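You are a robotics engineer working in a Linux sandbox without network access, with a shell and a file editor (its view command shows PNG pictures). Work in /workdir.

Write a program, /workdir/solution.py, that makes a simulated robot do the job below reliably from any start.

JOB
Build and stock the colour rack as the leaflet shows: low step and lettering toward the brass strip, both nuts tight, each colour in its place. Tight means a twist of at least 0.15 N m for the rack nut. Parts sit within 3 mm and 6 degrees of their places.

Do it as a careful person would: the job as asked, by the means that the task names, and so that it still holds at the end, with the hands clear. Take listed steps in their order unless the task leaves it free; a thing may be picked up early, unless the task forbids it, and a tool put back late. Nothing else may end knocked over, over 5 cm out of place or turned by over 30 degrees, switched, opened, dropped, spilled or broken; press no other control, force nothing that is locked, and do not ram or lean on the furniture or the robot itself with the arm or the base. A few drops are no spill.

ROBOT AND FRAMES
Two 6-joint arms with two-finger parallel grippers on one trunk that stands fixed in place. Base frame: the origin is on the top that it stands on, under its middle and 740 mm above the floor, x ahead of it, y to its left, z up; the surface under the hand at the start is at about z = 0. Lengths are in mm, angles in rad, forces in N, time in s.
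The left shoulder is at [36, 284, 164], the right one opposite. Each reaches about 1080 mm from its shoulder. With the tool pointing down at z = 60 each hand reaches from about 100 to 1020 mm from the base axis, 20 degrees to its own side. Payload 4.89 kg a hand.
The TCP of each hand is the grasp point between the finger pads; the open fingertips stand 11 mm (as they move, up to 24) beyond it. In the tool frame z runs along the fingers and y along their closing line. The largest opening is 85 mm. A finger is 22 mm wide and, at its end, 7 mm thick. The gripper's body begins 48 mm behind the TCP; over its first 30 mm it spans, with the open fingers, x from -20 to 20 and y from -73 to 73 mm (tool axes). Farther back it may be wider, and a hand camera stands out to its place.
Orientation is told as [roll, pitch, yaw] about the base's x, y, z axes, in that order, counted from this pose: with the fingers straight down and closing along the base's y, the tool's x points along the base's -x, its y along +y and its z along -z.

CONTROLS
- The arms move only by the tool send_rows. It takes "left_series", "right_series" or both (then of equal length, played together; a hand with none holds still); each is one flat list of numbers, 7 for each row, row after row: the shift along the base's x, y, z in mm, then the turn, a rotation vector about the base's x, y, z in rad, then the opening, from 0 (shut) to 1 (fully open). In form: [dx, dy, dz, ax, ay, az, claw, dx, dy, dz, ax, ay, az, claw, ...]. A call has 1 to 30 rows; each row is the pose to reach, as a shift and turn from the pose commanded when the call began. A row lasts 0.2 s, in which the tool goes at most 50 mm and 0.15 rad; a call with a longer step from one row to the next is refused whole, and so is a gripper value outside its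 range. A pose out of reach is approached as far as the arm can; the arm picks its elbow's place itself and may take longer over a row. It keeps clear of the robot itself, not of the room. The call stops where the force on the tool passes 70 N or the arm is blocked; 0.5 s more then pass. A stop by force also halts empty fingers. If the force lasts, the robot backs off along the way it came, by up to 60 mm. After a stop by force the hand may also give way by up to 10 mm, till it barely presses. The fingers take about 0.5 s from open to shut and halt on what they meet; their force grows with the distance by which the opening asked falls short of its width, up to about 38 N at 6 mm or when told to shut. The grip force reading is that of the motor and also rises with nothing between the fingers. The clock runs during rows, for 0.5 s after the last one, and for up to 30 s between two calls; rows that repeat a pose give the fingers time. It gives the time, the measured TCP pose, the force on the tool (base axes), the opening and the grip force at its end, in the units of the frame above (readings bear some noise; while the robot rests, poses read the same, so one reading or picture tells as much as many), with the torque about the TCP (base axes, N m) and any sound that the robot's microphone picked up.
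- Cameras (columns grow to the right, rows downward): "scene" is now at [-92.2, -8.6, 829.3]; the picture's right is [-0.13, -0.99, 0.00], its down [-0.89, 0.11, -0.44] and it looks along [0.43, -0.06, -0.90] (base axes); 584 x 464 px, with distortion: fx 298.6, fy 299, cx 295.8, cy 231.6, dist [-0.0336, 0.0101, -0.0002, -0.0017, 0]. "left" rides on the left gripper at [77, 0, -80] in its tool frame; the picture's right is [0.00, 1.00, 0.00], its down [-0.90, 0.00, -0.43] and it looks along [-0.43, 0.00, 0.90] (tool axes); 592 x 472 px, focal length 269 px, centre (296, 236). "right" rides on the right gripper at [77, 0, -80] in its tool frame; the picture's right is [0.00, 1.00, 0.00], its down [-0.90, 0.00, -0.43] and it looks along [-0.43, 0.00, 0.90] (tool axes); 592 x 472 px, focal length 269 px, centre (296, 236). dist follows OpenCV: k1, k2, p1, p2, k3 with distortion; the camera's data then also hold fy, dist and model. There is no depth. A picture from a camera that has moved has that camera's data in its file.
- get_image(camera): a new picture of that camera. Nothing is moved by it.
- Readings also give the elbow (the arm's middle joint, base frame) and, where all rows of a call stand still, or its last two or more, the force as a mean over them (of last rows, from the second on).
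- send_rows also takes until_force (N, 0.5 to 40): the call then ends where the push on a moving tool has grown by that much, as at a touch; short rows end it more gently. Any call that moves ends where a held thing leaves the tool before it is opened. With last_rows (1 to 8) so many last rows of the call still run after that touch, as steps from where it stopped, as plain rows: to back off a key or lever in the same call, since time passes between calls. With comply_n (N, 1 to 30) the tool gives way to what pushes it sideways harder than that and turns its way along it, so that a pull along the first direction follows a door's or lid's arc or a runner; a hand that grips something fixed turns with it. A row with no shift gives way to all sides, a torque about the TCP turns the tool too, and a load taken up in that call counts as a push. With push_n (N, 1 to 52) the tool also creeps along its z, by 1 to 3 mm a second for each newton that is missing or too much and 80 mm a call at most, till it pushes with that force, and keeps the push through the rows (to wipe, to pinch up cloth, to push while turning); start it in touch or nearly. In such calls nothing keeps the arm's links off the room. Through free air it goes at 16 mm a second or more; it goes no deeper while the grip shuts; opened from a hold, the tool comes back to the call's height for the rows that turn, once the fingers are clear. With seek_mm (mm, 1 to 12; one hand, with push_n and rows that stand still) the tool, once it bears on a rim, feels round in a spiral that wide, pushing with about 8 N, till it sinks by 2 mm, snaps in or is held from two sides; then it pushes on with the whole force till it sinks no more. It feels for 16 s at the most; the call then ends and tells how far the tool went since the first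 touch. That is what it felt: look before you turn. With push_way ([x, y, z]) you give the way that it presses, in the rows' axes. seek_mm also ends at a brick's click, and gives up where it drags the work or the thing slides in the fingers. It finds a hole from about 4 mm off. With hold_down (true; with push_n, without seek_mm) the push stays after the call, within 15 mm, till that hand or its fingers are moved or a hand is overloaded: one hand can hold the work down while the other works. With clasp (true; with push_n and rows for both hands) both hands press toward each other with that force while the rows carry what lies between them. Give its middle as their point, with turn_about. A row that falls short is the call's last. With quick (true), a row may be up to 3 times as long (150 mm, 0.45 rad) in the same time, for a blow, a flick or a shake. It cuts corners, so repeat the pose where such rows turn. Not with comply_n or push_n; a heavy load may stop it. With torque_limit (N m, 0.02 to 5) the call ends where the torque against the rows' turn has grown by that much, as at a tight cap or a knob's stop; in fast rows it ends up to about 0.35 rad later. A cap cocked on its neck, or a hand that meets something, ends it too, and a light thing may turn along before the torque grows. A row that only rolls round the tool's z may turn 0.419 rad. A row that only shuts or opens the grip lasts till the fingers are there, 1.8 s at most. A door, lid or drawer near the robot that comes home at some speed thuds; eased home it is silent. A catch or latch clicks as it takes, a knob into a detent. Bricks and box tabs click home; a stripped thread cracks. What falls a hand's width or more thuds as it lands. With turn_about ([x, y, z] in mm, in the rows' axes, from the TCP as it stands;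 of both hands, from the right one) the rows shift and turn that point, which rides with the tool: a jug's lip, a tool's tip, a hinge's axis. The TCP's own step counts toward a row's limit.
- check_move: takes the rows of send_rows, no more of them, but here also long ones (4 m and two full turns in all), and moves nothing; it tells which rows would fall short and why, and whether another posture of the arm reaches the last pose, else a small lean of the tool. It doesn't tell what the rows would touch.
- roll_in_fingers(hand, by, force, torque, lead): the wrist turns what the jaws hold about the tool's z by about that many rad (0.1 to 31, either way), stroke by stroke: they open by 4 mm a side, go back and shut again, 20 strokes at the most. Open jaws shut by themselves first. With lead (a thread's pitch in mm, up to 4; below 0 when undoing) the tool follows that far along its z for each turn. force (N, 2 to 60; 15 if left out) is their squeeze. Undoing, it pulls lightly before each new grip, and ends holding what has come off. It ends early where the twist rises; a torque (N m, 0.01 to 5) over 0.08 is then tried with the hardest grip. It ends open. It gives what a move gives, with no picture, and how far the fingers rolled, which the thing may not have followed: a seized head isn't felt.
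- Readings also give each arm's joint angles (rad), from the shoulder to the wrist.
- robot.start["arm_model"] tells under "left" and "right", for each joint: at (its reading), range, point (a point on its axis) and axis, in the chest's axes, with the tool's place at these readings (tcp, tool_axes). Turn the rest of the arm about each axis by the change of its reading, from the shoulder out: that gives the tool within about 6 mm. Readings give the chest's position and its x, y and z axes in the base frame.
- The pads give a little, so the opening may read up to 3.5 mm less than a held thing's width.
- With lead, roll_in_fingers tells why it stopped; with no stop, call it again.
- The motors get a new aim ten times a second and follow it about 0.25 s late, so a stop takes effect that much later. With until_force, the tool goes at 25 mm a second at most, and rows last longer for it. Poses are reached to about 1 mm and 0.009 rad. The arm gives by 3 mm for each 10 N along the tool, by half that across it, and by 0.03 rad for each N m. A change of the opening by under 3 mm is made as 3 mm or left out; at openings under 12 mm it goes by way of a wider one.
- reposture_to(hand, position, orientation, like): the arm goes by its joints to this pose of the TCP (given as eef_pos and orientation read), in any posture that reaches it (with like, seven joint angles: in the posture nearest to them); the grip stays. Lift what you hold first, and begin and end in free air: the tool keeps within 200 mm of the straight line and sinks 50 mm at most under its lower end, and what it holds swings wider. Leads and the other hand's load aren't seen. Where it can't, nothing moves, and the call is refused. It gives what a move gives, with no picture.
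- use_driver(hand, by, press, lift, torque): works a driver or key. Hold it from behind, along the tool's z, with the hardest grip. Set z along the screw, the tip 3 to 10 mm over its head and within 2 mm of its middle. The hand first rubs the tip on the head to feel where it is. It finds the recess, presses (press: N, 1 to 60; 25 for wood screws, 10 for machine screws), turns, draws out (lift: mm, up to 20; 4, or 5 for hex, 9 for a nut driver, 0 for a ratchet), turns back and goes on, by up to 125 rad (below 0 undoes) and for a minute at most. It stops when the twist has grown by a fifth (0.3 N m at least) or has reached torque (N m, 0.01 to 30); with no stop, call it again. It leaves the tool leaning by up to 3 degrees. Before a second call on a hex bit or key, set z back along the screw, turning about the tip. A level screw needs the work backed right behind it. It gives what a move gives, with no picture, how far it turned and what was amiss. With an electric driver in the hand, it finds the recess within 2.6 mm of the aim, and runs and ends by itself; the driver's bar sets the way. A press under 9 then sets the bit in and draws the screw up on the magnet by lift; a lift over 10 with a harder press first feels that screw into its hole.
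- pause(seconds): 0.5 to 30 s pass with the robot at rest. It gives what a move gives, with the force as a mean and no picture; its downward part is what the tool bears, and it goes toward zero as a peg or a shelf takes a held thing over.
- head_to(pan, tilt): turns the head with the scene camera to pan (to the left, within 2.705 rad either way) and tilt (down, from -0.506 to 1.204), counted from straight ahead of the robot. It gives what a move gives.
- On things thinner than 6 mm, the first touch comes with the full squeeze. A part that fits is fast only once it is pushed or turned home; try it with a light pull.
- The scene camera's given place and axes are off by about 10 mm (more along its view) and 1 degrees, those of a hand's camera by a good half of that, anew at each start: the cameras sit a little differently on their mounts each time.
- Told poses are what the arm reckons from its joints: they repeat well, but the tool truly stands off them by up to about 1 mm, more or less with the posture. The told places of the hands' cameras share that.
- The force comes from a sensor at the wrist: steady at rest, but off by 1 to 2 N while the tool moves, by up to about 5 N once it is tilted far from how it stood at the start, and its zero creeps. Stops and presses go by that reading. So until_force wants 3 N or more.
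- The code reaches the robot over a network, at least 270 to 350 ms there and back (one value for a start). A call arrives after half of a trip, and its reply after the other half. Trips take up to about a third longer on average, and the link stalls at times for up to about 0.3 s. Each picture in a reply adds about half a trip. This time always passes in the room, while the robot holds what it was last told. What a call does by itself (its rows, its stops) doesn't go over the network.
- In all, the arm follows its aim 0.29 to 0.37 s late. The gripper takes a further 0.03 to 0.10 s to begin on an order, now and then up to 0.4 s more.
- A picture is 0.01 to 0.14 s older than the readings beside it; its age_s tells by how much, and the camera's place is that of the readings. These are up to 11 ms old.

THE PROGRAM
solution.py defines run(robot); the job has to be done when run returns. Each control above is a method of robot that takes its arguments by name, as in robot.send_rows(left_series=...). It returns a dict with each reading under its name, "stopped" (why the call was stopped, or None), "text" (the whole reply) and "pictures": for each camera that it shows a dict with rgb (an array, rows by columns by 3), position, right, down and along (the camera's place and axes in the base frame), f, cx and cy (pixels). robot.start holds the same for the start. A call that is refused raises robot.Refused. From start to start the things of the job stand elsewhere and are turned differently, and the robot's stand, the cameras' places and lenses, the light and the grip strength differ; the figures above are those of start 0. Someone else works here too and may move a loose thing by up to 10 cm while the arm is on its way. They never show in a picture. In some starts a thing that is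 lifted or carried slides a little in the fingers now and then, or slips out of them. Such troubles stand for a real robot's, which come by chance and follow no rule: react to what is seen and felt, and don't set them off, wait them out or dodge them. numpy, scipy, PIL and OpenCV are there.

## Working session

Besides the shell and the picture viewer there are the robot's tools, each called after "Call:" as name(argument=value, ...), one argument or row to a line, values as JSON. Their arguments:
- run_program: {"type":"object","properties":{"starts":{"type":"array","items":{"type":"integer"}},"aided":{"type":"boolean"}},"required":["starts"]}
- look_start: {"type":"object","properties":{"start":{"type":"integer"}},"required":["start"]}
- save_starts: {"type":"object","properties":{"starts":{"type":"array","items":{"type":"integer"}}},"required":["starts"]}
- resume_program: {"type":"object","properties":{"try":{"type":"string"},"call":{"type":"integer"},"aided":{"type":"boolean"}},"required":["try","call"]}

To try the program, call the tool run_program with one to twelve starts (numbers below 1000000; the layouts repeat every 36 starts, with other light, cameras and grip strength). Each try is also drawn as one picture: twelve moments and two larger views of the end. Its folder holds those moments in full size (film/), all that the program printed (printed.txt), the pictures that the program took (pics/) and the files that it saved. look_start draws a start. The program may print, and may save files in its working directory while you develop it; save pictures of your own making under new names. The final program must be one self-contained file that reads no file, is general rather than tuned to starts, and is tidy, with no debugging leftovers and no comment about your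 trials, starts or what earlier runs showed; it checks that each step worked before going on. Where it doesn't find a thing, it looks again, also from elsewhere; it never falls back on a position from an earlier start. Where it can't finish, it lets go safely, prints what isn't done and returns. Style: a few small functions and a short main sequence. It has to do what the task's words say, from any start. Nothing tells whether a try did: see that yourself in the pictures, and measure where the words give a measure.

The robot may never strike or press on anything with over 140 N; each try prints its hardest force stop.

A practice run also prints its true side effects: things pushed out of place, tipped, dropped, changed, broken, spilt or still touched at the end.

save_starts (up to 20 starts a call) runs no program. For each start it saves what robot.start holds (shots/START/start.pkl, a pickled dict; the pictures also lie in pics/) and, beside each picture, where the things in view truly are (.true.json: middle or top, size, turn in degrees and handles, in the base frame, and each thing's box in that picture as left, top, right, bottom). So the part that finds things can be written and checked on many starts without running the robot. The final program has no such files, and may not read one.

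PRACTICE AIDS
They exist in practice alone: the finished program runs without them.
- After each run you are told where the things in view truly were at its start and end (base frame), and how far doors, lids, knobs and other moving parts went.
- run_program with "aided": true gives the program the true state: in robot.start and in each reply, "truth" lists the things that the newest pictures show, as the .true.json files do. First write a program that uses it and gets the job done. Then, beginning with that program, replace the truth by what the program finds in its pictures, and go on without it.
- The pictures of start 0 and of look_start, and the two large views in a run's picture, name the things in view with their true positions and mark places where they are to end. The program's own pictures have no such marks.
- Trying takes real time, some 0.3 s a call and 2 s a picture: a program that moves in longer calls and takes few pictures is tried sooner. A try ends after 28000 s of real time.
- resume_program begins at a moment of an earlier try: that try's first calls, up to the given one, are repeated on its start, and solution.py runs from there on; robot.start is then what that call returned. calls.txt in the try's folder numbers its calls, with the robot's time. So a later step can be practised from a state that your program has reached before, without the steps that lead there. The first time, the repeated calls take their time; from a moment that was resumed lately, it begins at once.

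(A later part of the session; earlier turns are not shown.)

```bash
cd /workdir && wc -l src/*.py dev/*.py && ls runs | tail -20
```

```text
   129 src/10_geometry.py
   271 src/20_parts.py
   269 src/30_vision.py
   284 src/40_world.py
   182 src/50_arm.py
   557 src/60_job.py
    58 dev/ba.py
    13 dev/crop.py
    35 dev/drops.py
    11 dev/dropsheet.py
    26 dev/e1.py
    51 dev/e2.py
    32 dev/e3.py
    49 dev/e4.py
    32 dev/e5.py
    30 dev/e6.py
    28 dev/fake.py
    32 dev/fit_round.py
    57 dev/fit_side.py
    19 dev/meas.py
    10 dev/mkstate.py
    21 dev/mont.py
    49 dev/off.py
    26 dev/scan_board.py
     6 dev/sheet.py
     2 dev/sub.py
   126 dev/trace.py
    32 dev/xlib.py
  2437 total
034_start1
035_start1
036_start1
037_start1
038_start10
038_start11
038_start12
038_start13
038_start14
038_start15
038_start16
038_start17
038_start18
038_start19
038_start8
038_start9
039_start19
040_start19
041_start19
042_start12
```

```bash
cd /workdir && cat src/10_geometry.py src/20_parts.py
```

```text
"""Builds the colour rack and stocks it as its leaflet shows.

Lengths are in mm and angles in rad. A pose is a 4 x 4 matrix in the base frame. A hand's frame sits at its TCP,
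with y along the closing line and z up while the fingers point down. The rack's frame sits under the middle of the
plinth, with x from the brass strip toward the back board.
"""
import colorsys
from contextlib import suppress
from dataclasses import dataclass, field
from itertools import product
from typing import Callable, Sequence

import cv2
import numpy as np
from scipy.optimize import least_squares, linear_sum_assignment
from scipy.spatial.transform import Rotation


class Trouble(Exception):
    """A step did not work."""


# ---------------------------------------------------------------- geometry

X, Y, Z, ROLL, PITCH, YAW = range(6)
UP = np.array([0., 0., 1.])


def frame(x=0., y=0., z=0., roll=0., pitch=0., yaw=0.):
    pose = np.eye(4)
    pose[:3, :3] = Rotation.from_euler('xyz', [roll, pitch, yaw]).as_matrix()
    pose[:3, 3] = x, y, z
    return pose


def posed(axes, position):
    return np.block([[axes, np.reshape(position, (3, 1))], [0, 0, 0, 1]])


def coords(pose):
    return np.r_[pose[:3, 3], Rotation.from_matrix(pose[:3, :3]).as_euler('xyz')]


def inv(pose):
    return np.linalg.inv(pose)


def apply(pose, points):
    return np.asarray(points, float) @ pose[:3, :3].T + pose[:3, 3]


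def raised(pose, height):
    return frame(z=height) @ pose


def withdrawn(hand, distance):
    """A hand's pose drawn back along its fingers."""
    return hand @ frame(z=distance)


def tilt(pose):
    return float(np.arccos(np.clip(pose[2, 2], -1, 1)))


def heading(pose):
    return float(np.arctan2(pose[1, 0], pose[0, 0]))


def level(pose, z=0.):
    return frame(*pose[:2, 3], z, yaw=heading(pose))


def wrap(angle):
    return (angle + np.pi) % (2 * np.pi) - np.pi


def unit(vectors):
    return vectors / np.maximum(np.linalg.norm(vectors, axis=-1, keepdims=True), 1e-9)


def gap(a, b):
    """Level distance between two poses."""
    return float(np.linalg.norm(a[:2, 3] - b[:2, 3]))


def ring(radius, z, count=24, x=0., y=0.):
    angles = np.linspace(0, 2 * np.pi, count, endpoint=False)
    return np.column_stack([x + radius * np.cos(angles), y + radius * np.sin(angles), np.full(count, z)])


def corners(box):
    return np.array(list(product(*box)), float)


def skin(boxes, pitch=5.):
    """Points spread over the faces of boxes, each given as its ranges in x, y and z."""
    points = []
    for box in boxes:
        axes = [np.linspace(low, high, int(abs(high - low) / pitch) + 2) for low, high in box]
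        grid = np.stack(np.meshgrid(*axes), -1).reshape(-1, 3)
        points.append(grid[((grid == [a[0] for a in axes]) | (grid == [a[-1] for a in axes])).any(1)])
    return np.vstack(points)


def clearance(boxes, pose, points):
    """The least distance of points from boxes that stand at a pose."""
    local = apply(inv(pose), points)
    ranges = np.array(boxes, float)
    local = local[((local > ranges[:, :, 0].min(0) - 40) & (local < ranges[:, :, 1].max(0) + 40)).all(1)]
    outside = np.maximum(np.maximum(ranges[:, None, :, 0] - local, local - ranges[:, None, :, 1]), 0)
    return float(np.sqrt((outside ** 2).sum(2).min(initial=40 ** 2)))


def hidden_by(box, eye, points, margin=1.):
    """Which points a box hides from an eye."""
    ends = (np.array(box).T + [[-margin], [margin]] - eye)[:, None] / (points - eye + 1e-9)
    enter, leave = ends.min(0).max(1), ends.max(0).min(1)
    return (enter < np.minimum(leave, 1)) & (leave > 0)


def line(start, goal, stride=42.):
    """Poses along a straight line."""
    turn = Rotation.from_matrix(start[:3, :3].T @ goal[:3, :3]).as_rotvec()
    shift = goal[:3, 3] - start[:3, 3]
    count = int(max(np.linalg.norm(shift) / stride, np.linalg.norm(turn) / .13)) + 1
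    return [posed(start[:3, :3] @ Rotation.from_rotvec(turn * share).as_matrix(), start[:3, 3] + shift * share)
            for share in np.arange(1, count + 1) / count]


# ---------------------------------------------------------------- shapes
# A shape gives, for an eye in its frame, groups of edge samples: a colour, the points, the way along the edge and
# the way out of the coloured area.

def edge(colour, start, end, out, pitch=5.):
    start, end = np.array(start, float), np.array(end, float)
    count = max(3, int(np.linalg.norm(end - start) / pitch))
    points = np.linspace(start, end, count + 2)[1:-1]
    return colour, points, np.tile(unit(end - start), (count, 1)), np.tile(out, (count, 1))


def rectangle(colour, xs, ys, z, pitch=6.):
    return ([edge(colour, (xs[0], y, z), (xs[1], y, z), (0, way, 0), pitch) for y, way in zip(ys, (-1, 1))]
            + [edge(colour, (x, ys[0], z), (x, ys[1], z), (way, 0, 0), pitch) for x, way in zip(xs, (-1, 1))])


def circle(colour, radius, z, x=0., count=24):
    out = ring(1, 0, count)
    return colour, ring(radius, z, count, x), np.cross((0, 0, 1), out), out


def plate(colour, profile, half, eye):
    """The silhouette of an upright plate whose profile runs clockwise in x and z. A face that is seen nearly
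    edge-on shows no colour and is left out."""
    points = np.insert(np.array(profile + profile[:1], float), 1, 0, axis=1)
    outs = np.cross(unit(np.diff(points, axis=0)), (0, 1, 0))
    facing = ((eye - points[:-1]) * outs).sum(1) > 0
    groups = []
    for start, end, out, rim in zip(points, points[1:], outs, facing):
        for way in np.array([(0, -1, 0), (0, 1, 0)]):
            face = eye @ way > half + .06 * np.linalg.norm(eye - (0, 0, 60))
            if face != rim:
                groups.append(edge(colour, start + half * way, end + half * way, out if face else way))
    for k in np.flatnonzero(facing != np.roll(facing, 1)):
        if np.cross(outs[k - 1], outs[k])[1] > 0:
            groups.append(edge(colour, points[k] - (0, half, 0), points[k] + (0, half, 0), outs[k - 1] + outs[k]))
    return groups


def lathe(colour, profile, eye, count=40):
    """The silhouette of a convex body that is round about z; its profile lists radii and heights."""
    points = np.vstack([ring(radius, z, 40) for radius, z in profile])
    middle = points.mean(0)
    ahead, *across = np.linalg.svd([middle - eye])[2]
    flat = (points - eye) @ np.transpose(across) / ((points - eye) @ ahead)[:, None]
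    hull = cv2.convexHull(np.float32(1000 * flat), returnPoints=False)[:, 0]
    hull = np.r_[hull, hull[0]]
    run = np.r_[0, np.cumsum(np.linalg.norm(np.diff(flat[hull], axis=0), axis=1))]
    steps = np.linspace(0, run[-1], count, endpoint=False)
    outline = np.column_stack([np.interp(steps, run, values) for values in points[hull].T])
    along = unit(np.roll(outline, -1, 0) - np.roll(outline, 1, 0))
    out = unit(np.cross(along, outline - eye))
    return colour, outline, along, out * np.sign(((outline - middle) * out).sum(1))[:, None]


def can_profile(radius, bottom, top, rim=1.1):
    return [(radius - rim, bottom), (radius - .3 * rim, bottom + .3 * rim), (radius, bottom + rim),
            (radius, top - rim), (radius - .3 * rim, top - .3 * rim), (radius - rim, top)]


def only(group, keep):
    return group[0], *(values[keep] for values in group[1:])


def moved_edges(groups, pose):
    return [(colour, apply(pose, points), along @ pose[:3, :3].T, out @ pose[:3, :3].T)
            for colour, points, along, out in groups]


def edge_probes(groups, offset=3., stride=2):
    """Pairs of points just inside and just outside edges."""
    return [(colour, (points - offset * out)[::stride], (points + offset * out)[::stride])
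            for colour, points, _, out in groups]


def plate_probes(colour, spots, beyond):
    """Pairs of points in a plate and in the air, beside it and beyond its profile."""
    inner = np.insert(np.array(spots, float), 1, 0, axis=1)
    return [(colour, inner, inner + shift) for shift in ((0, 14, 8), (0, -14, 8))] + [
        (colour, inner, np.insert(np.array(beyond, float), 1, 0, axis=1))]


def drum_probes(colour, radius, height):
    """Pairs of points in a cylinder and in the air round and above it."""
    return [(colour, ring(radius - 5, z, 8), ring(radius + 6, z, 8)) for z in (4, height - 4)] + [
        (colour, ring(5, height - 4, 8), ring(9, height + 12, 8))]


# ---------------------------------------------------------------- the parts

COLOURS = {'red': (356, .72), 'orange': (20, .78), 'green': (124, .56), 'blue': (226, .65),
           'black': (0, 0), 'beige': (31, .35), 'purple': (273, .66), 'yellow': (50, .83),
           'gold': (43, .72), 'pink': (333, .42), 'silver': (215, .09), 'teal': (180, .8),
           'brass': (42, .78), 'rose': (350, .38), 'plum': (303, .24), 'mauve': (280, .1)}
SIDE_Y, POCKETS = 114., (75., 25., -25., -75.)
STEPS = (-52.5, 38.), (-5.5, 66.), (41.5, 94.)
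FLOORS = 0, 18, 49, 77, 105     # the heights of the table, the plinth and the shelves
SIDE_PROFILE = [(-80, 16), (-80, 36), (-33, 36), (-33, 64), (14, 64), (14, 92), (61, 92), (61, 103), (68, 103),
                (68, 92), (73.2, 92), (73.2, 103), (80, 103), (80, 16), (52, 16), (52, 6.5), (-67, 6.5), (-67, 16)]
BOARD_HALF = [(114, 128), (120, 126.4), (124.4, 122), (126, 116), (126, 0), (117.6, 0), (117.6, 12), (110.4, 12),
              (110.4, 0)]
BOARD_PROFILE = [(-x, z) for x, z in reversed(BOARD_HALF)] + BOARD_HALF
BOTTLE_PROFILE = [(14, 0), (15, 1), (15, 27), (12.5, 34), (9, 36.5)]
BOTTLE_CAP = (-9, 9), (-9, 9), (37, 68)
LEANS = 0, .25, -.25, .45, -.45, .65
QUARTER = np.pi / 2
TIPPING = .65, .65 - QUARTER    # the farthest that a hand near the table leans toward its camera, and away from it
LYING_LEANS = *LEANS, TIPPING[1], QUARTER, -QUARTER
ALL_ROUND = np.arange(16) * np.pi / 8


def tip_depth(opening):
    """How far the fingertips stand beyond the TCP."""
    return np.sqrt(57.15 ** 2 - (opening / 2 - 5.4) ** 2) - 32.4


class Hold:
    """A way to hold a part: the width between the pads, and the hand's pose in the part's frame. It is given by
    the pinch, the hand's frame moved to 6 mm from the fingertips."""

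    def __init__(self, width, pinch, cost=0.):
        self.width, self.pose, self.cost = width, pinch @ frame(z=tip_depth(width) - 6), cost


def pinch(tips, x=0., yaw=0., lean=0.):
    """The pinch on an upright part that has the fingertips at a height."""
    return frame(x, 0, tips + 11 * abs(np.sin(lean)) + 6 * np.cos(lean), pitch=-lean, yaw=yaw)


def round_holds(width, tips, height):
    """Holds on a container: upright, lying, on its head, and from end to end."""
    return ([Hold(width, pinch(tips, lean=lean)) for lean in LYING_LEANS]
            + [Hold(width, frame(z=height, pitch=np.pi) @ pinch(tips, lean=lean)) for lean in TIPPING if width == 30]
            + [Hold(height, frame(z=height / 2, roll=roll), 1) for roll in (QUARTER, -QUARTER)])


def edge_hold(yaw, lean):
    """A hold on both ends of a side's top step, which can be taken while the side lies flat."""
    back = np.sign(lean) * (11 * np.cos(lean) + 6 * abs(np.sin(lean)) - 2)
    return Hold(66, frame(47, 0, 75, yaw=yaw) @ frame(-back, pitch=-lean), 9)


@dataclass(eq=False)
class Kind:
    """What is known of a kind of part."""
    name: str
    shape: Callable
    probes: list
    boxes: list
    holds: Sequence = ()
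    turns: Sequence = (0.,)             # the yaws at which it may lie and look different
    symmetry: Sequence = (0.,)          # the yaws at which it looks the same
    entry: float = 6.                   # how far above its place it first meets the rack
    play: Sequence = (2, 2, 0, 0, 0, 0)     # how far it may sit off its place, in each coordinate
    rest: float = 0.                    # the height of its frame before it is picked up
    stand: Sequence = ()                # boxes round the stand that it is taken from
    rolls: Sequence = (0.,)             # the rolls at which it may come to lie when it falls
    underside: Sequence = ()            # its probes when it lies upside down
    twins: Sequence = ()                # poses in its own frame at which it looks nearly the same
    lidded: bool = False                # whether only the seam of a lid tells its top from its bottom

    def __post_init__(self):
        self.round, self.top = len(self.turns) == 1, self.boxes[-1][2][1]
        self.points = skin(self.boxes) if not self.round else np.vstack(
            [ring(xs[1], z, 16) for xs, _, zs in self.boxes for z in np.linspace(*zs, 8)])
        self.middle, self.size = (self.points.min(0) + self.points.max(0)) / 2, np.ptp(self.points, axis=0)
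        self.stand_points = skin(self.stand) if self.stand else np.zeros((0, 3))


def plinth_edges(eye):
    slots = [group for y in (-SIDE_Y, SIDE_Y) for group in rectangle('dark', (-64.8, 56.8), (y - 3.8, y + 3.8), 18)]
    return slots + rectangle('brass', (-87, -79), (-90, 90), 18, 9.)


def pocket_edges(eye):
    return [circle('dark', 15.8, 11, x) for x in POCKETS]


def shelf_edges(eye):
    colour, z, pockets = ('light', 11, pocket_edges(eye)) if eye[2] > 5 else ('mauve', 0, [])
    holes = [circle('dark', 3.3, z, x, 8) for x in (-SIDE_Y, SIDE_Y)]
    rims = [rim for rim in rectangle(colour, (-126, 126), (-22, 22), z, 12.) if (eye - rim[1][0]) @ rim[3][0] < 0]
    return pockets + holes + rims


def nut_edges(eye):
    hull = lathe('brass', [(7, 0)] + can_profile(11.1, 4.1, 13.1, .2), eye)
    holes = [circle('dark', 2.7, z, count=16) for z, way in ((0, -1), (13.1, 1)) if way * unit(eye)[2] > .5]
    return [only(hull, abs(hull[1][:, 2] - 2) > 1.7)] + holes


def container(colour, name, height, tips):
    return Kind(f'{colour} {name}', lambda eye: [lathe(colour, can_profile(15, 0, height), eye)],
                drum_probes(colour, 15, height), [((-15, 15), (-15, 15), (0, height))], round_holds(30, tips, height),
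                symmetry=ALL_ROUND, rolls=(0, QUARTER), lidded=True)


def bottle(colour):
    def edges(eye):
        body = lathe(colour, BOTTLE_PROFILE, eye)
        return [only(body, ~hidden_by(BOTTLE_CAP, eye, body[1]))] + [circle(colour, 6.6, 68)] * int(eye[2] > 100)

    return Kind(f'{colour} bottle', edges, drum_probes(colour, 15, 28), [((-15, 15), (-15, 15), (0, 35)), BOTTLE_CAP],
                round_holds(17.5, 42, 68), symmetry=ALL_ROUND, rolls=(0, QUARTER))


PLINTH = Kind('plinth', plinth_edges, edge_probes(plinth_edges(None)), [((-90, 90), (-135, 135), (0, 18))],
              turns=np.arange(-.5, .5, .03))
SIDE = Kind('side', lambda eye: plate('rose', SIDE_PROFILE, 3, eye),
            plate_probes('rose', [(-74, 30), (-45, 30), (-27, 58), (2, 58), (20, 86), (48, 86), (75, 86), (75, 58)],
                         [(-88, 30), (-45, 44), (-41, 58), (2, 72), (6, 86), (48, 102), (88, 86), (88, 58)]),
            [((-80, -33), (-3, 3), (6, 45)), ((-33, 14), (-3, 3), (6, 73)), ((14, 80), (-3, 3), (6, 103)),
             ((35, 40), (-3, 3), (103, 117))],
            [Hold(6, pinch(56, 22)), Hold(6, pinch(56, 22, np.pi), 1)]
            + [edge_hold(yaw, lean) for yaw in (QUARTER, -QUARTER) for lean in TIPPING],
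            turns=np.arange(-np.pi, np.pi, .06), entry=10, play=(2, 2, 1, .01, .01, .02),
            stand=[((-84, 82), (-20, 20), (0, 16))], rolls=(0, QUARTER, -QUARTER))
SHELF = Kind('shelf', shelf_edges, edge_probes(pocket_edges(None), 4.), [((-126, 126), (-22, 22), (0, 11))],
             [Hold(44, pinch(1.8, x, lean=lean), abs(x) / 40) for x in (0, -40, 40) for lean in LEANS]
             + [Hold(18.4, pinch(6.2, x, QUARTER), abs(x) / 40 + 3) for x in (0, -50, 50)]
             + [Hold(44, face @ pinch(1.5, x, lean=lean), 1) for x in (-20, 20) for lean in TIPPING
                for face in (frame(), frame(z=11, roll=np.pi))],
             turns=np.arange(-QUARTER, QUARTER, .05), symmetry=(0, np.pi), entry=25, play=(2, 2, 1, .01, .01, .02),
             underside=edge_probes(rectangle('mauve', (-126, 126), (-22, 22), 0, 10.), 7., 1),
             twins=[frame(x) for x in (-100, -50, 50, 100)])
BOARD = Kind('back board', lambda eye: plate('plum', BOARD_PROFILE, 2, eye),
             plate_probes('plum', list(product((-119, 119), (40, 80))) + list(product(range(-100, 101, 40), [121])),
                          list(product((-135, 135), (40, 80))) + list(product(range(-100, 101, 40), [138]))),
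             [((-126, 126), (-2, 2), (0, 128))], [Hold(4, pinch(94, yaw=yaw)) for yaw in (0, np.pi)],
             turns=np.arange(-np.pi, 0, .04), entry=30, play=(2, 0, 1, .04, .01, .02), rest=5,
             stand=[((-80, 80), (-31, 31), (-5, 2)), ((-80, 80), (-14, 14), (2, 20))])
NUT = Kind('nut', nut_edges, drum_probes('brass', 11.1, 13), [((-11.5, 11.5), (-11.5, 11.5), (0, 13))],
           [Hold(22.6, pinch(3.5)), Hold(22.6, pinch(8), 5)]
           + [Hold(22.6, pinch(1, -1.5 * np.sign(lean), lean=lean)) for lean in LYING_LEANS[1:]]
           + [Hold(22.6, frame(z=13, pitch=np.pi) @ pinch(1, -1.5 * np.sign(lean), lean=lean)) for lean in TIPPING],
           symmetry=ALL_ROUND, entry=14, rolls=(0, QUARTER, np.pi), twins=[frame(z=z, pitch=np.pi) for z in (13, 17)])
ROWS = [{colour: container(colour, 'pot', 26, 9) for colour in ('gold', 'pink', 'silver', 'teal')},
        {colour: container(colour, 'jar', 42, 18) for colour in ('black', 'beige', 'purple', 'yellow')},
        {colour: bottle(colour) for colour in ('red', 'orange', 'green', 'blue')}]

# The discs of the leaflet's plan, by row and from left to right, in a frame on the table under the plan's middle.
DISCS = np.array([[(9. * row, 19.1 * column, 42.4 + 15.4 * row) for column in (1.5, .5, -.5, -1.5)]
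                  for row in (-1, 0, 1)])
LEAN = frame(pitch=-np.pi / 3)
BACKDROP = [((-24 + 15 * k, 140), (-112, 314), (26 * k, 26 * k + 26)) for k in range(11)] + [
    ((183, 190), (-800, 800), (0, 600))]


def plan_edges(eye):
    return [group for disc in DISCS.reshape(-1, 3) for group in moved_edges([circle('ink', 6, 0, count=10)],
                                                                            frame(*disc) @ LEAN)]


def hand_boxes(opening):
    """Pads, finger links, palm, camera and body of a hand."""
    pad, tip = opening / 2, -tip_depth(opening)
    finger = [((-11, 11), (pad, pad + 7.5), (tip, tip + 6)), ((-11, 11), (pad, pad + 13.5), (tip + 6, tip + 40)),
              ((-16, 16), (pad, pad + 33), (tip + 40, 50)), ((-20, 20), (0, max(67, pad + 33)), (50, 95))]
    mirrored = [(xs, (-ys[1], -ys[0]), zs) for xs, ys, zs in finger]
    return finger + mirrored + [((-99, 55), (-18, 18), (82, 125)), ((-48, 48), (-48, 48), (98, 300))]


def lowest(boxes, pose):
    return min(apply(pose, corners(box))[:, 2].min() for box in boxes)


def finger_edges(eye):
    return [group for y in (-43.1, 43.1) for group in (edge('dark', (-8, y, -11), (8, y, -11), (0, 0, -1), 2.),
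                                                       edge('dark', (11.2, y, -7), (11.2, y, 24), (1, 0, 0), 3.))]
```

```bash
cd /workdir && cat src/30_vision.py
```

```text
# ---------------------------------------------------------------- seeing

MOUNT = np.array([[0, .90345, .4287, -76.9], [1, 0, 0, 0], [0, .4287, -.90345, 80.1], [0, 0, 0, 1]])
SHADES = {'dark': (-.3, -.5, -.2), 'light': (.3, .5, .2), 'ink': (-.1, -.5, -.4), 'black': (-.3, -.5, -.2),
          'silver': (-1.7, .3, 2.2), 'rose': (.6, -1.5, .9), 'mauve': (1.5, -4, 2.5)}


def weights(colour):
    """The mix of red, green and blue that sets a colour off from grey."""
    if colour in SHADES:
        return np.float32(SHADES[colour])
    rgb = np.array(colorsys.hsv_to_rgb(COLOURS[colour][0] / 360, COLOURS[colour][1], 1))
    return np.float32(unit(rgb - rgb.mean()) * 1.5)


def likeness(rgb, colour):
    """How much each pixel looks like a colour, from 0 to 1."""
    hue, saturation, value = cv2.split(cv2.cvtColor(np.float32(rgb), cv2.COLOR_RGB2HSV))
    if colour == 'black':
        return np.clip((.55 - value) / .25, 0, 1) * (saturation < .3)
    wanted, strength = COLOURS[colour]
    off = ((hue - wanted + 180) % 360 - 180) / (9 + 2 / strength)
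    return np.exp(-off ** 2) * np.interp(saturation / strength, (.3, .75, 1.4, 2.2), (0, 1, 1, 0)).astype(np.float32)


class View:
    """A picture from a hand's camera, with the camera's corrected pose."""

    def __init__(self, picture, arm):
        self.arm, self.opening = arm, arm.opening
        axes = np.column_stack([picture[key] for key in ('right', 'down', 'along')])
        self.told = posed(Rotation.from_matrix(axes).as_matrix(), picture['position'])
        self.focal, self.centre = picture['f'], np.array([picture['cx'], picture['cy']]) - .5
        self.rgb = np.asarray(picture['rgb'], np.float32)
        self.hidden = np.zeros(self.rgb.shape[:2], np.uint8)
        pixels = self.rgb[:270:3, ::3].reshape(-1, 3)
        self.rgb /= np.median(pixels[np.ptp(pixels, axis=1) < .25 * pixels.max(1)], axis=0) + 1

    @property
    def hand(self):
        return self.arm.frame_error @ self.told @ inv(MOUNT)

    @property
    def camera(self):
        return self.arm.frame_error @ self.told @ self.arm.mount_error

    def project(self, points, camera=None):
        local = apply(inv(self.camera if camera is None else camera), points)
        return local[..., :2] / np.maximum(local[..., 2:], 1) * self.focal + self.centre

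    def shows(self, points):
        return (sample(np.float32(self.hidden), self.project(points)[None]) == 0).all()

    def distance(self, points):
        return np.linalg.norm(points - self.camera[:3, 3])

    def hide(self, points):
        """Leave out the part of the picture that a convex body covers."""
        hull = cv2.convexHull(np.clip(self.project(points), -3000, 3000).round().astype(np.int32))
        cv2.fillConvexPoly(self.hidden, hull, 1)
        cv2.polylines(self.hidden, [hull], True, 1, 3)

    def hide_hand(self, other=None):
        """Leave out the fingers of the hand that took the picture, or of the other arm."""
        pose, opening = (other.pose, other.opening) if other else (self.hand, self.opening)
        for box in hand_boxes(opening)[:-2]:
            self.hide(apply(pose, corners(box)))
        return self

    def cue(self, colour, strict=False):
        """One number for each pixel, higher on things of that colour; NaN where the picture is hidden."""
        if strict and colour in COLOURS:
            image = likeness(cv2.blur(self.rgb, (3, 3)), colour)
        else:
            image = self.rgb @ weights(colour) * (4 if strict else 1)
        image[self.hidden > 0] = np.nan
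        return image


def sample(image, pixels):
    return cv2.remap(image, np.float32(pixels), None, cv2.INTER_LINEAR, borderValue=(np.nan,) * 4)


class Map:
    """What several views show on level planes round a pose."""

    def __init__(self, views, around, span, step=3.):
        self.views, self.around, self.step, self.rays = views, around, step, {}
        self.axes = [np.arange(-half, half + 1, step) for half in span]

    def layer(self, images, z):
        """The images as they fall on the plane at height z, the nearer views counting more."""
        grid = np.stack(np.meshgrid(*self.axes, z, indexing='ij'), -1)[:, :, 0]
        total = count = 0
        for view, image in zip(self.views, images):
            to_camera = inv(view.camera) @ self.around
            x, y, depth = cv2.split(cv2.transform(np.float32(grid), to_camera[:3]))
            scale = np.float32(view.focal) / np.maximum(depth, 1)
            values = sample(image, cv2.merge([x * scale, y * scale]) + np.float32(view.centre))
            weight = np.isfinite(values) / (x * x + y * y + depth * depth)
            total, count = total + cv2.patchNaNs(values, 0) * weight, count + weight
        return np.float32(total / np.where(count > 1e-6, count, np.nan))

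    def search(self, probes, turns=(0.,), count=1):
        """The poses at which a part's probes show best, each with a score of up to 1. A probe is a colour, points
        that should have it, and as many points nearby that should not."""
        margin = int(max(np.linalg.norm(outer[:, :2], axis=1).max() for _, _, outer in probes) / self.step) + 3
        rows, columns = map(len, self.axes)
        layers = {}
        for colour in {probe[0] for probe in probes}:
            images = [view.cue(colour, strict=True) for view in self.views]
            for z in {z for probe in probes if probe[0] == colour for z in np.vstack(probe[1:])[:, 2].round()}:
                layers[colour, z] = np.pad(self.layer(images, z), margin, constant_values=np.nan)

        def window(colour, point):
            i, j = (point[:2] / self.step).round().astype(int) + margin
            return layers[colour, point[2].round()][i:i + rows, j:j + columns]

        best, best_turn = np.full((rows, columns), -1.), np.zeros((rows, columns))
        for turn in turns:
            score = sum(np.clip(cv2.patchNaNs(window(colour, a) - window(colour, b), 0), -1, 1)
                        for colour, *pairs in probes for a, b in zip(*apply(frame(yaw=turn), pairs)))
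            score /= sum(len(probe[1]) for probe in probes)
            best_turn[score > best] = turn
            best = np.maximum(best, score)
        found = []
        for _ in range(count):
            i, j = np.unravel_index(best.argmax(), best.shape)
            x, y = self.axes[0][i], self.axes[1][j]
            found.append((self.around @ frame(x, y, yaw=best_turn[i, j]), best[i, j]))
            best[np.hypot(*np.meshgrid(self.axes[0] - x, self.axes[1] - y, indexing='ij')) < 28] = -1
        return found


class Scatter:
    """A search for a part in any attitude: random poses, of which the best are varied round after round."""

    def __init__(self, views, kind, probes, rolls):
        self.views, self.kind, self.probes, self.rolls = views, kind, probes, rolls
        self.random = np.random.default_rng(0)
        self.images = {colour: [view.cue(colour, strict=True) for view in views]
                       for colour in {probe[0] for probe in probes}}

    def score(self, turns, middles):
        """How well the part's probes show at each pose, up to 1."""
        total = 0
        for colour, *pairs in self.probes:
            pairs = [(points - self.kind.middle) @ turns.transpose(0, 2, 1) + middles[:, None] for points in pairs]
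            for view, image in zip(self.views, self.images[colour]):
                inner, outer = (sample(image, view.project(points)) for points in pairs)
                total += np.nan_to_num(np.clip(inner - outer, -1, 1)).sum(1)
        return total / len(self.views) / sum(len(probe[1]) for probe in self.probes)

    def throw(self, around, span, count=20000, keep=150):
        """The best of many poses in which the part rests on the table or at a height of the rack."""
        turns = Rotation.from_euler('xz', np.column_stack([self.random.choice(self.rolls, count),
                                                           self.random.uniform(0, 2 * np.pi, count)])).as_matrix()
        heights = self.random.choice((0, 0, *FLOORS), count) + abs(turns[:, 2]) @ self.kind.size / 2
        middles = np.column_stack([around[:2, 3] + self.random.uniform(-1, 1, (count, 2)) * span, heights])
        best = np.argsort(-self.score(turns, middles))[:keep]
        return turns[best], middles[best]

    def search(self, around, span, count=10):
        throws = [self.throw(around, span) for _ in range(int(np.prod(span) / 2e4) + 1)]
        turns, middles = map(np.concatenate, zip(*throws))
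        scores = self.score(turns, middles)
        for reach in np.geomspace(12, 1, 60):
            spins = self.random.normal(0, 1.5 * reach / self.kind.size.max(), middles.shape)
            shifts = self.random.normal(0, reach / 2, middles.shape)
            new = Rotation.from_rotvec(spins).as_matrix() @ turns, middles + shifts
            better = (fresh := self.score(*new)) > scores
            turns[better], middles[better], scores[better] = new[0][better], new[1][better], fresh[better]
        found = []
        while len(found) < count and scores.max() > 0:
            best = scores.argmax()
            pose = posed(turns[best], middles[best])
            found.append((pose @ frame(*-self.kind.middle), scores[best]))
            scores[(np.linalg.norm(middles - middles[best], axis=1) < 12) & (turns[:, :, 2] @ pose[:3, 2] > .85)] = 0
        return found


def match(view, shape, pose, reach):
    """For the shape's edge points in view: each point, the pixel at which an edge crosses its normal, that normal,
    and whether the edge is distinct."""
    offsets = np.arange(-reach - 1.5, reach + 1.6, .5)
    groups = shape(apply(inv(pose), view.camera[:3, 3]))
    images = {colour: view.cue(colour) for colour in {group[0] for group in groups}}
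    parts = [[np.zeros((0, 3)), np.zeros((0, 2)), np.zeros((0, 2)), np.zeros(0, bool)]]
    for colour, points, along, out in groups:
        pixels = view.project(apply(pose, points))
        tangents = unit(view.project(apply(pose, points + along)) - pixels)
        normals = tangents[:, ::-1] * [1, -1]
        normals *= np.sign(((view.project(apply(pose, points + out)) - pixels) * normals).sum(1))[:, None]
        lines = pixels[:, None] + offsets[:, None] * normals[:, None]
        profile = np.mean([sample(images[colour], lines + k * tangents[:, None]) for k in (-1, 0, 1)], 0)
        shown = np.isfinite(profile).all(1)
        profile = np.nan_to_num(profile)
        fall = profile[:, :-4] + profile[:, 1:-3] - profile[:, 3:-1] - profile[:, 4:]
        peak = 1 + (fall * (1 - .3 * (offsets[2:-2] / reach) ** 2))[:, 1:-1].argmax(1)
        before, best, after = [fall[np.arange(len(fall)), peak + k] for k in (-1, 0, 1)]
        fine = np.clip(.5 * (after - before) / np.maximum(2 * best - before - after, 1e-6), -1, 1)
        hits = pixels + (offsets[2:-2][peak] + .5 * fine)[:, None] * normals
        parts.append([values[shown] for values in (points, hits, normals, best > .07)])
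    return [np.concatenate(column) for column in zip(*parts)]


def misfit(view, matched, pose, camera=None):
    points, hits, normals, distinct = matched
    return ((view.project(apply(pose, points), camera) - hits) * normals).sum(1) * distinct


def agreement(views, shape, pose):
    """The share of a shape's edges in view that the pictures show where the pose puts them."""
    matches = [match(view, shape, pose, 2) for view in views]
    agree = np.concatenate([(abs(misfit(view, matched, pose)) < 1) & matched[3]
                            for view, matched in zip(views, matches)])
    return agree.sum() / max(len(agree), 16)


def refine(views, shape, pose, slack=(5, 5, 0, 0, 0, .1), reaches=(6, 3, 2)):
    """Fit a shape's edges to pictures; slack is how far the pose may be off in each of its own six coordinates."""
    free = np.flatnonzero(slack)
    scale, step = np.eye(6)[:, free] * np.array(slack)[free], np.zeros(len(free))

    def moved(values):
        return pose @ frame(*scale @ values)

    def errors(values, matches, usual):
        off = np.concatenate([misfit(view, matched, moved(values)) for view, matched in zip(views, matches)])
        return np.r_[np.sign(off) * usual * np.sqrt(np.log1p((off / usual) ** 2)), values]

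    for reach in reaches:
        matches = [match(view, shape, moved(step), reach) for view in views]
        step = least_squares(errors, step, max_nfev=15, args=(matches, .2 * reach)).x
    return moved(step)


def spot_plinth(view, around, span, turn):
    """The plinth's pose as one view shows it, with a camera that may sit well off its told place."""
    found = [Map([view], raised(around, z), span).search(PLINTH.probes, np.arange(-turn, turn, .03))[0]
             for z in range(-28, 29, 7)]
    return refine([view], plinth_edges, max(found, key=lambda item: item[1])[0], (5, 5, 5, .03, .03, .1))


def calibrate(arm, views, plinth):
    """Find how the camera truly sits on the hand from views of the plinth and the open fingers. Gives the
    plinth's pose."""
    sightings = [(view, plinth_edges, spot_plinth(view, plinth, (140, 170), .09)) for view in views]
    start, plinth = arm.mount_error, frame(*plinth[:2, 3], yaw=coords(plinth)[YAW])
    scale, values = np.array([8, 8, 8, .012, .012, .012, 20, 20, 1, .1]), np.zeros(10)

    def unpack(values):
        full = values * scale
        return start @ frame(*full[:6]), plinth @ frame(*full[6:9], yaw=full[9])

    def errors(values):
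        mount, pose = unpack(values)
        return np.concatenate([misfit(view, matched, pose if shape is plinth_edges else view.hand,
                                      arm.frame_error @ view.told @ mount)
                               for (view, shape, _), matched in zip(sightings, matches)] + [.5 * values])

    for loss, reach in ('soft_l1', 2), ('soft_l1', 5), ('cauchy', 2), ('cauchy', 2):
        matches = [match(*sighting, reach) for sighting in sightings]
        values = least_squares(errors, values, loss=loss, f_scale=.4).x
        arm.mount_error, pose = unpack(values)
        sightings = [(view, plinth_edges, pose) for view in views] + [(view, finger_edges, view.hand) for view in views]
    return pose
```

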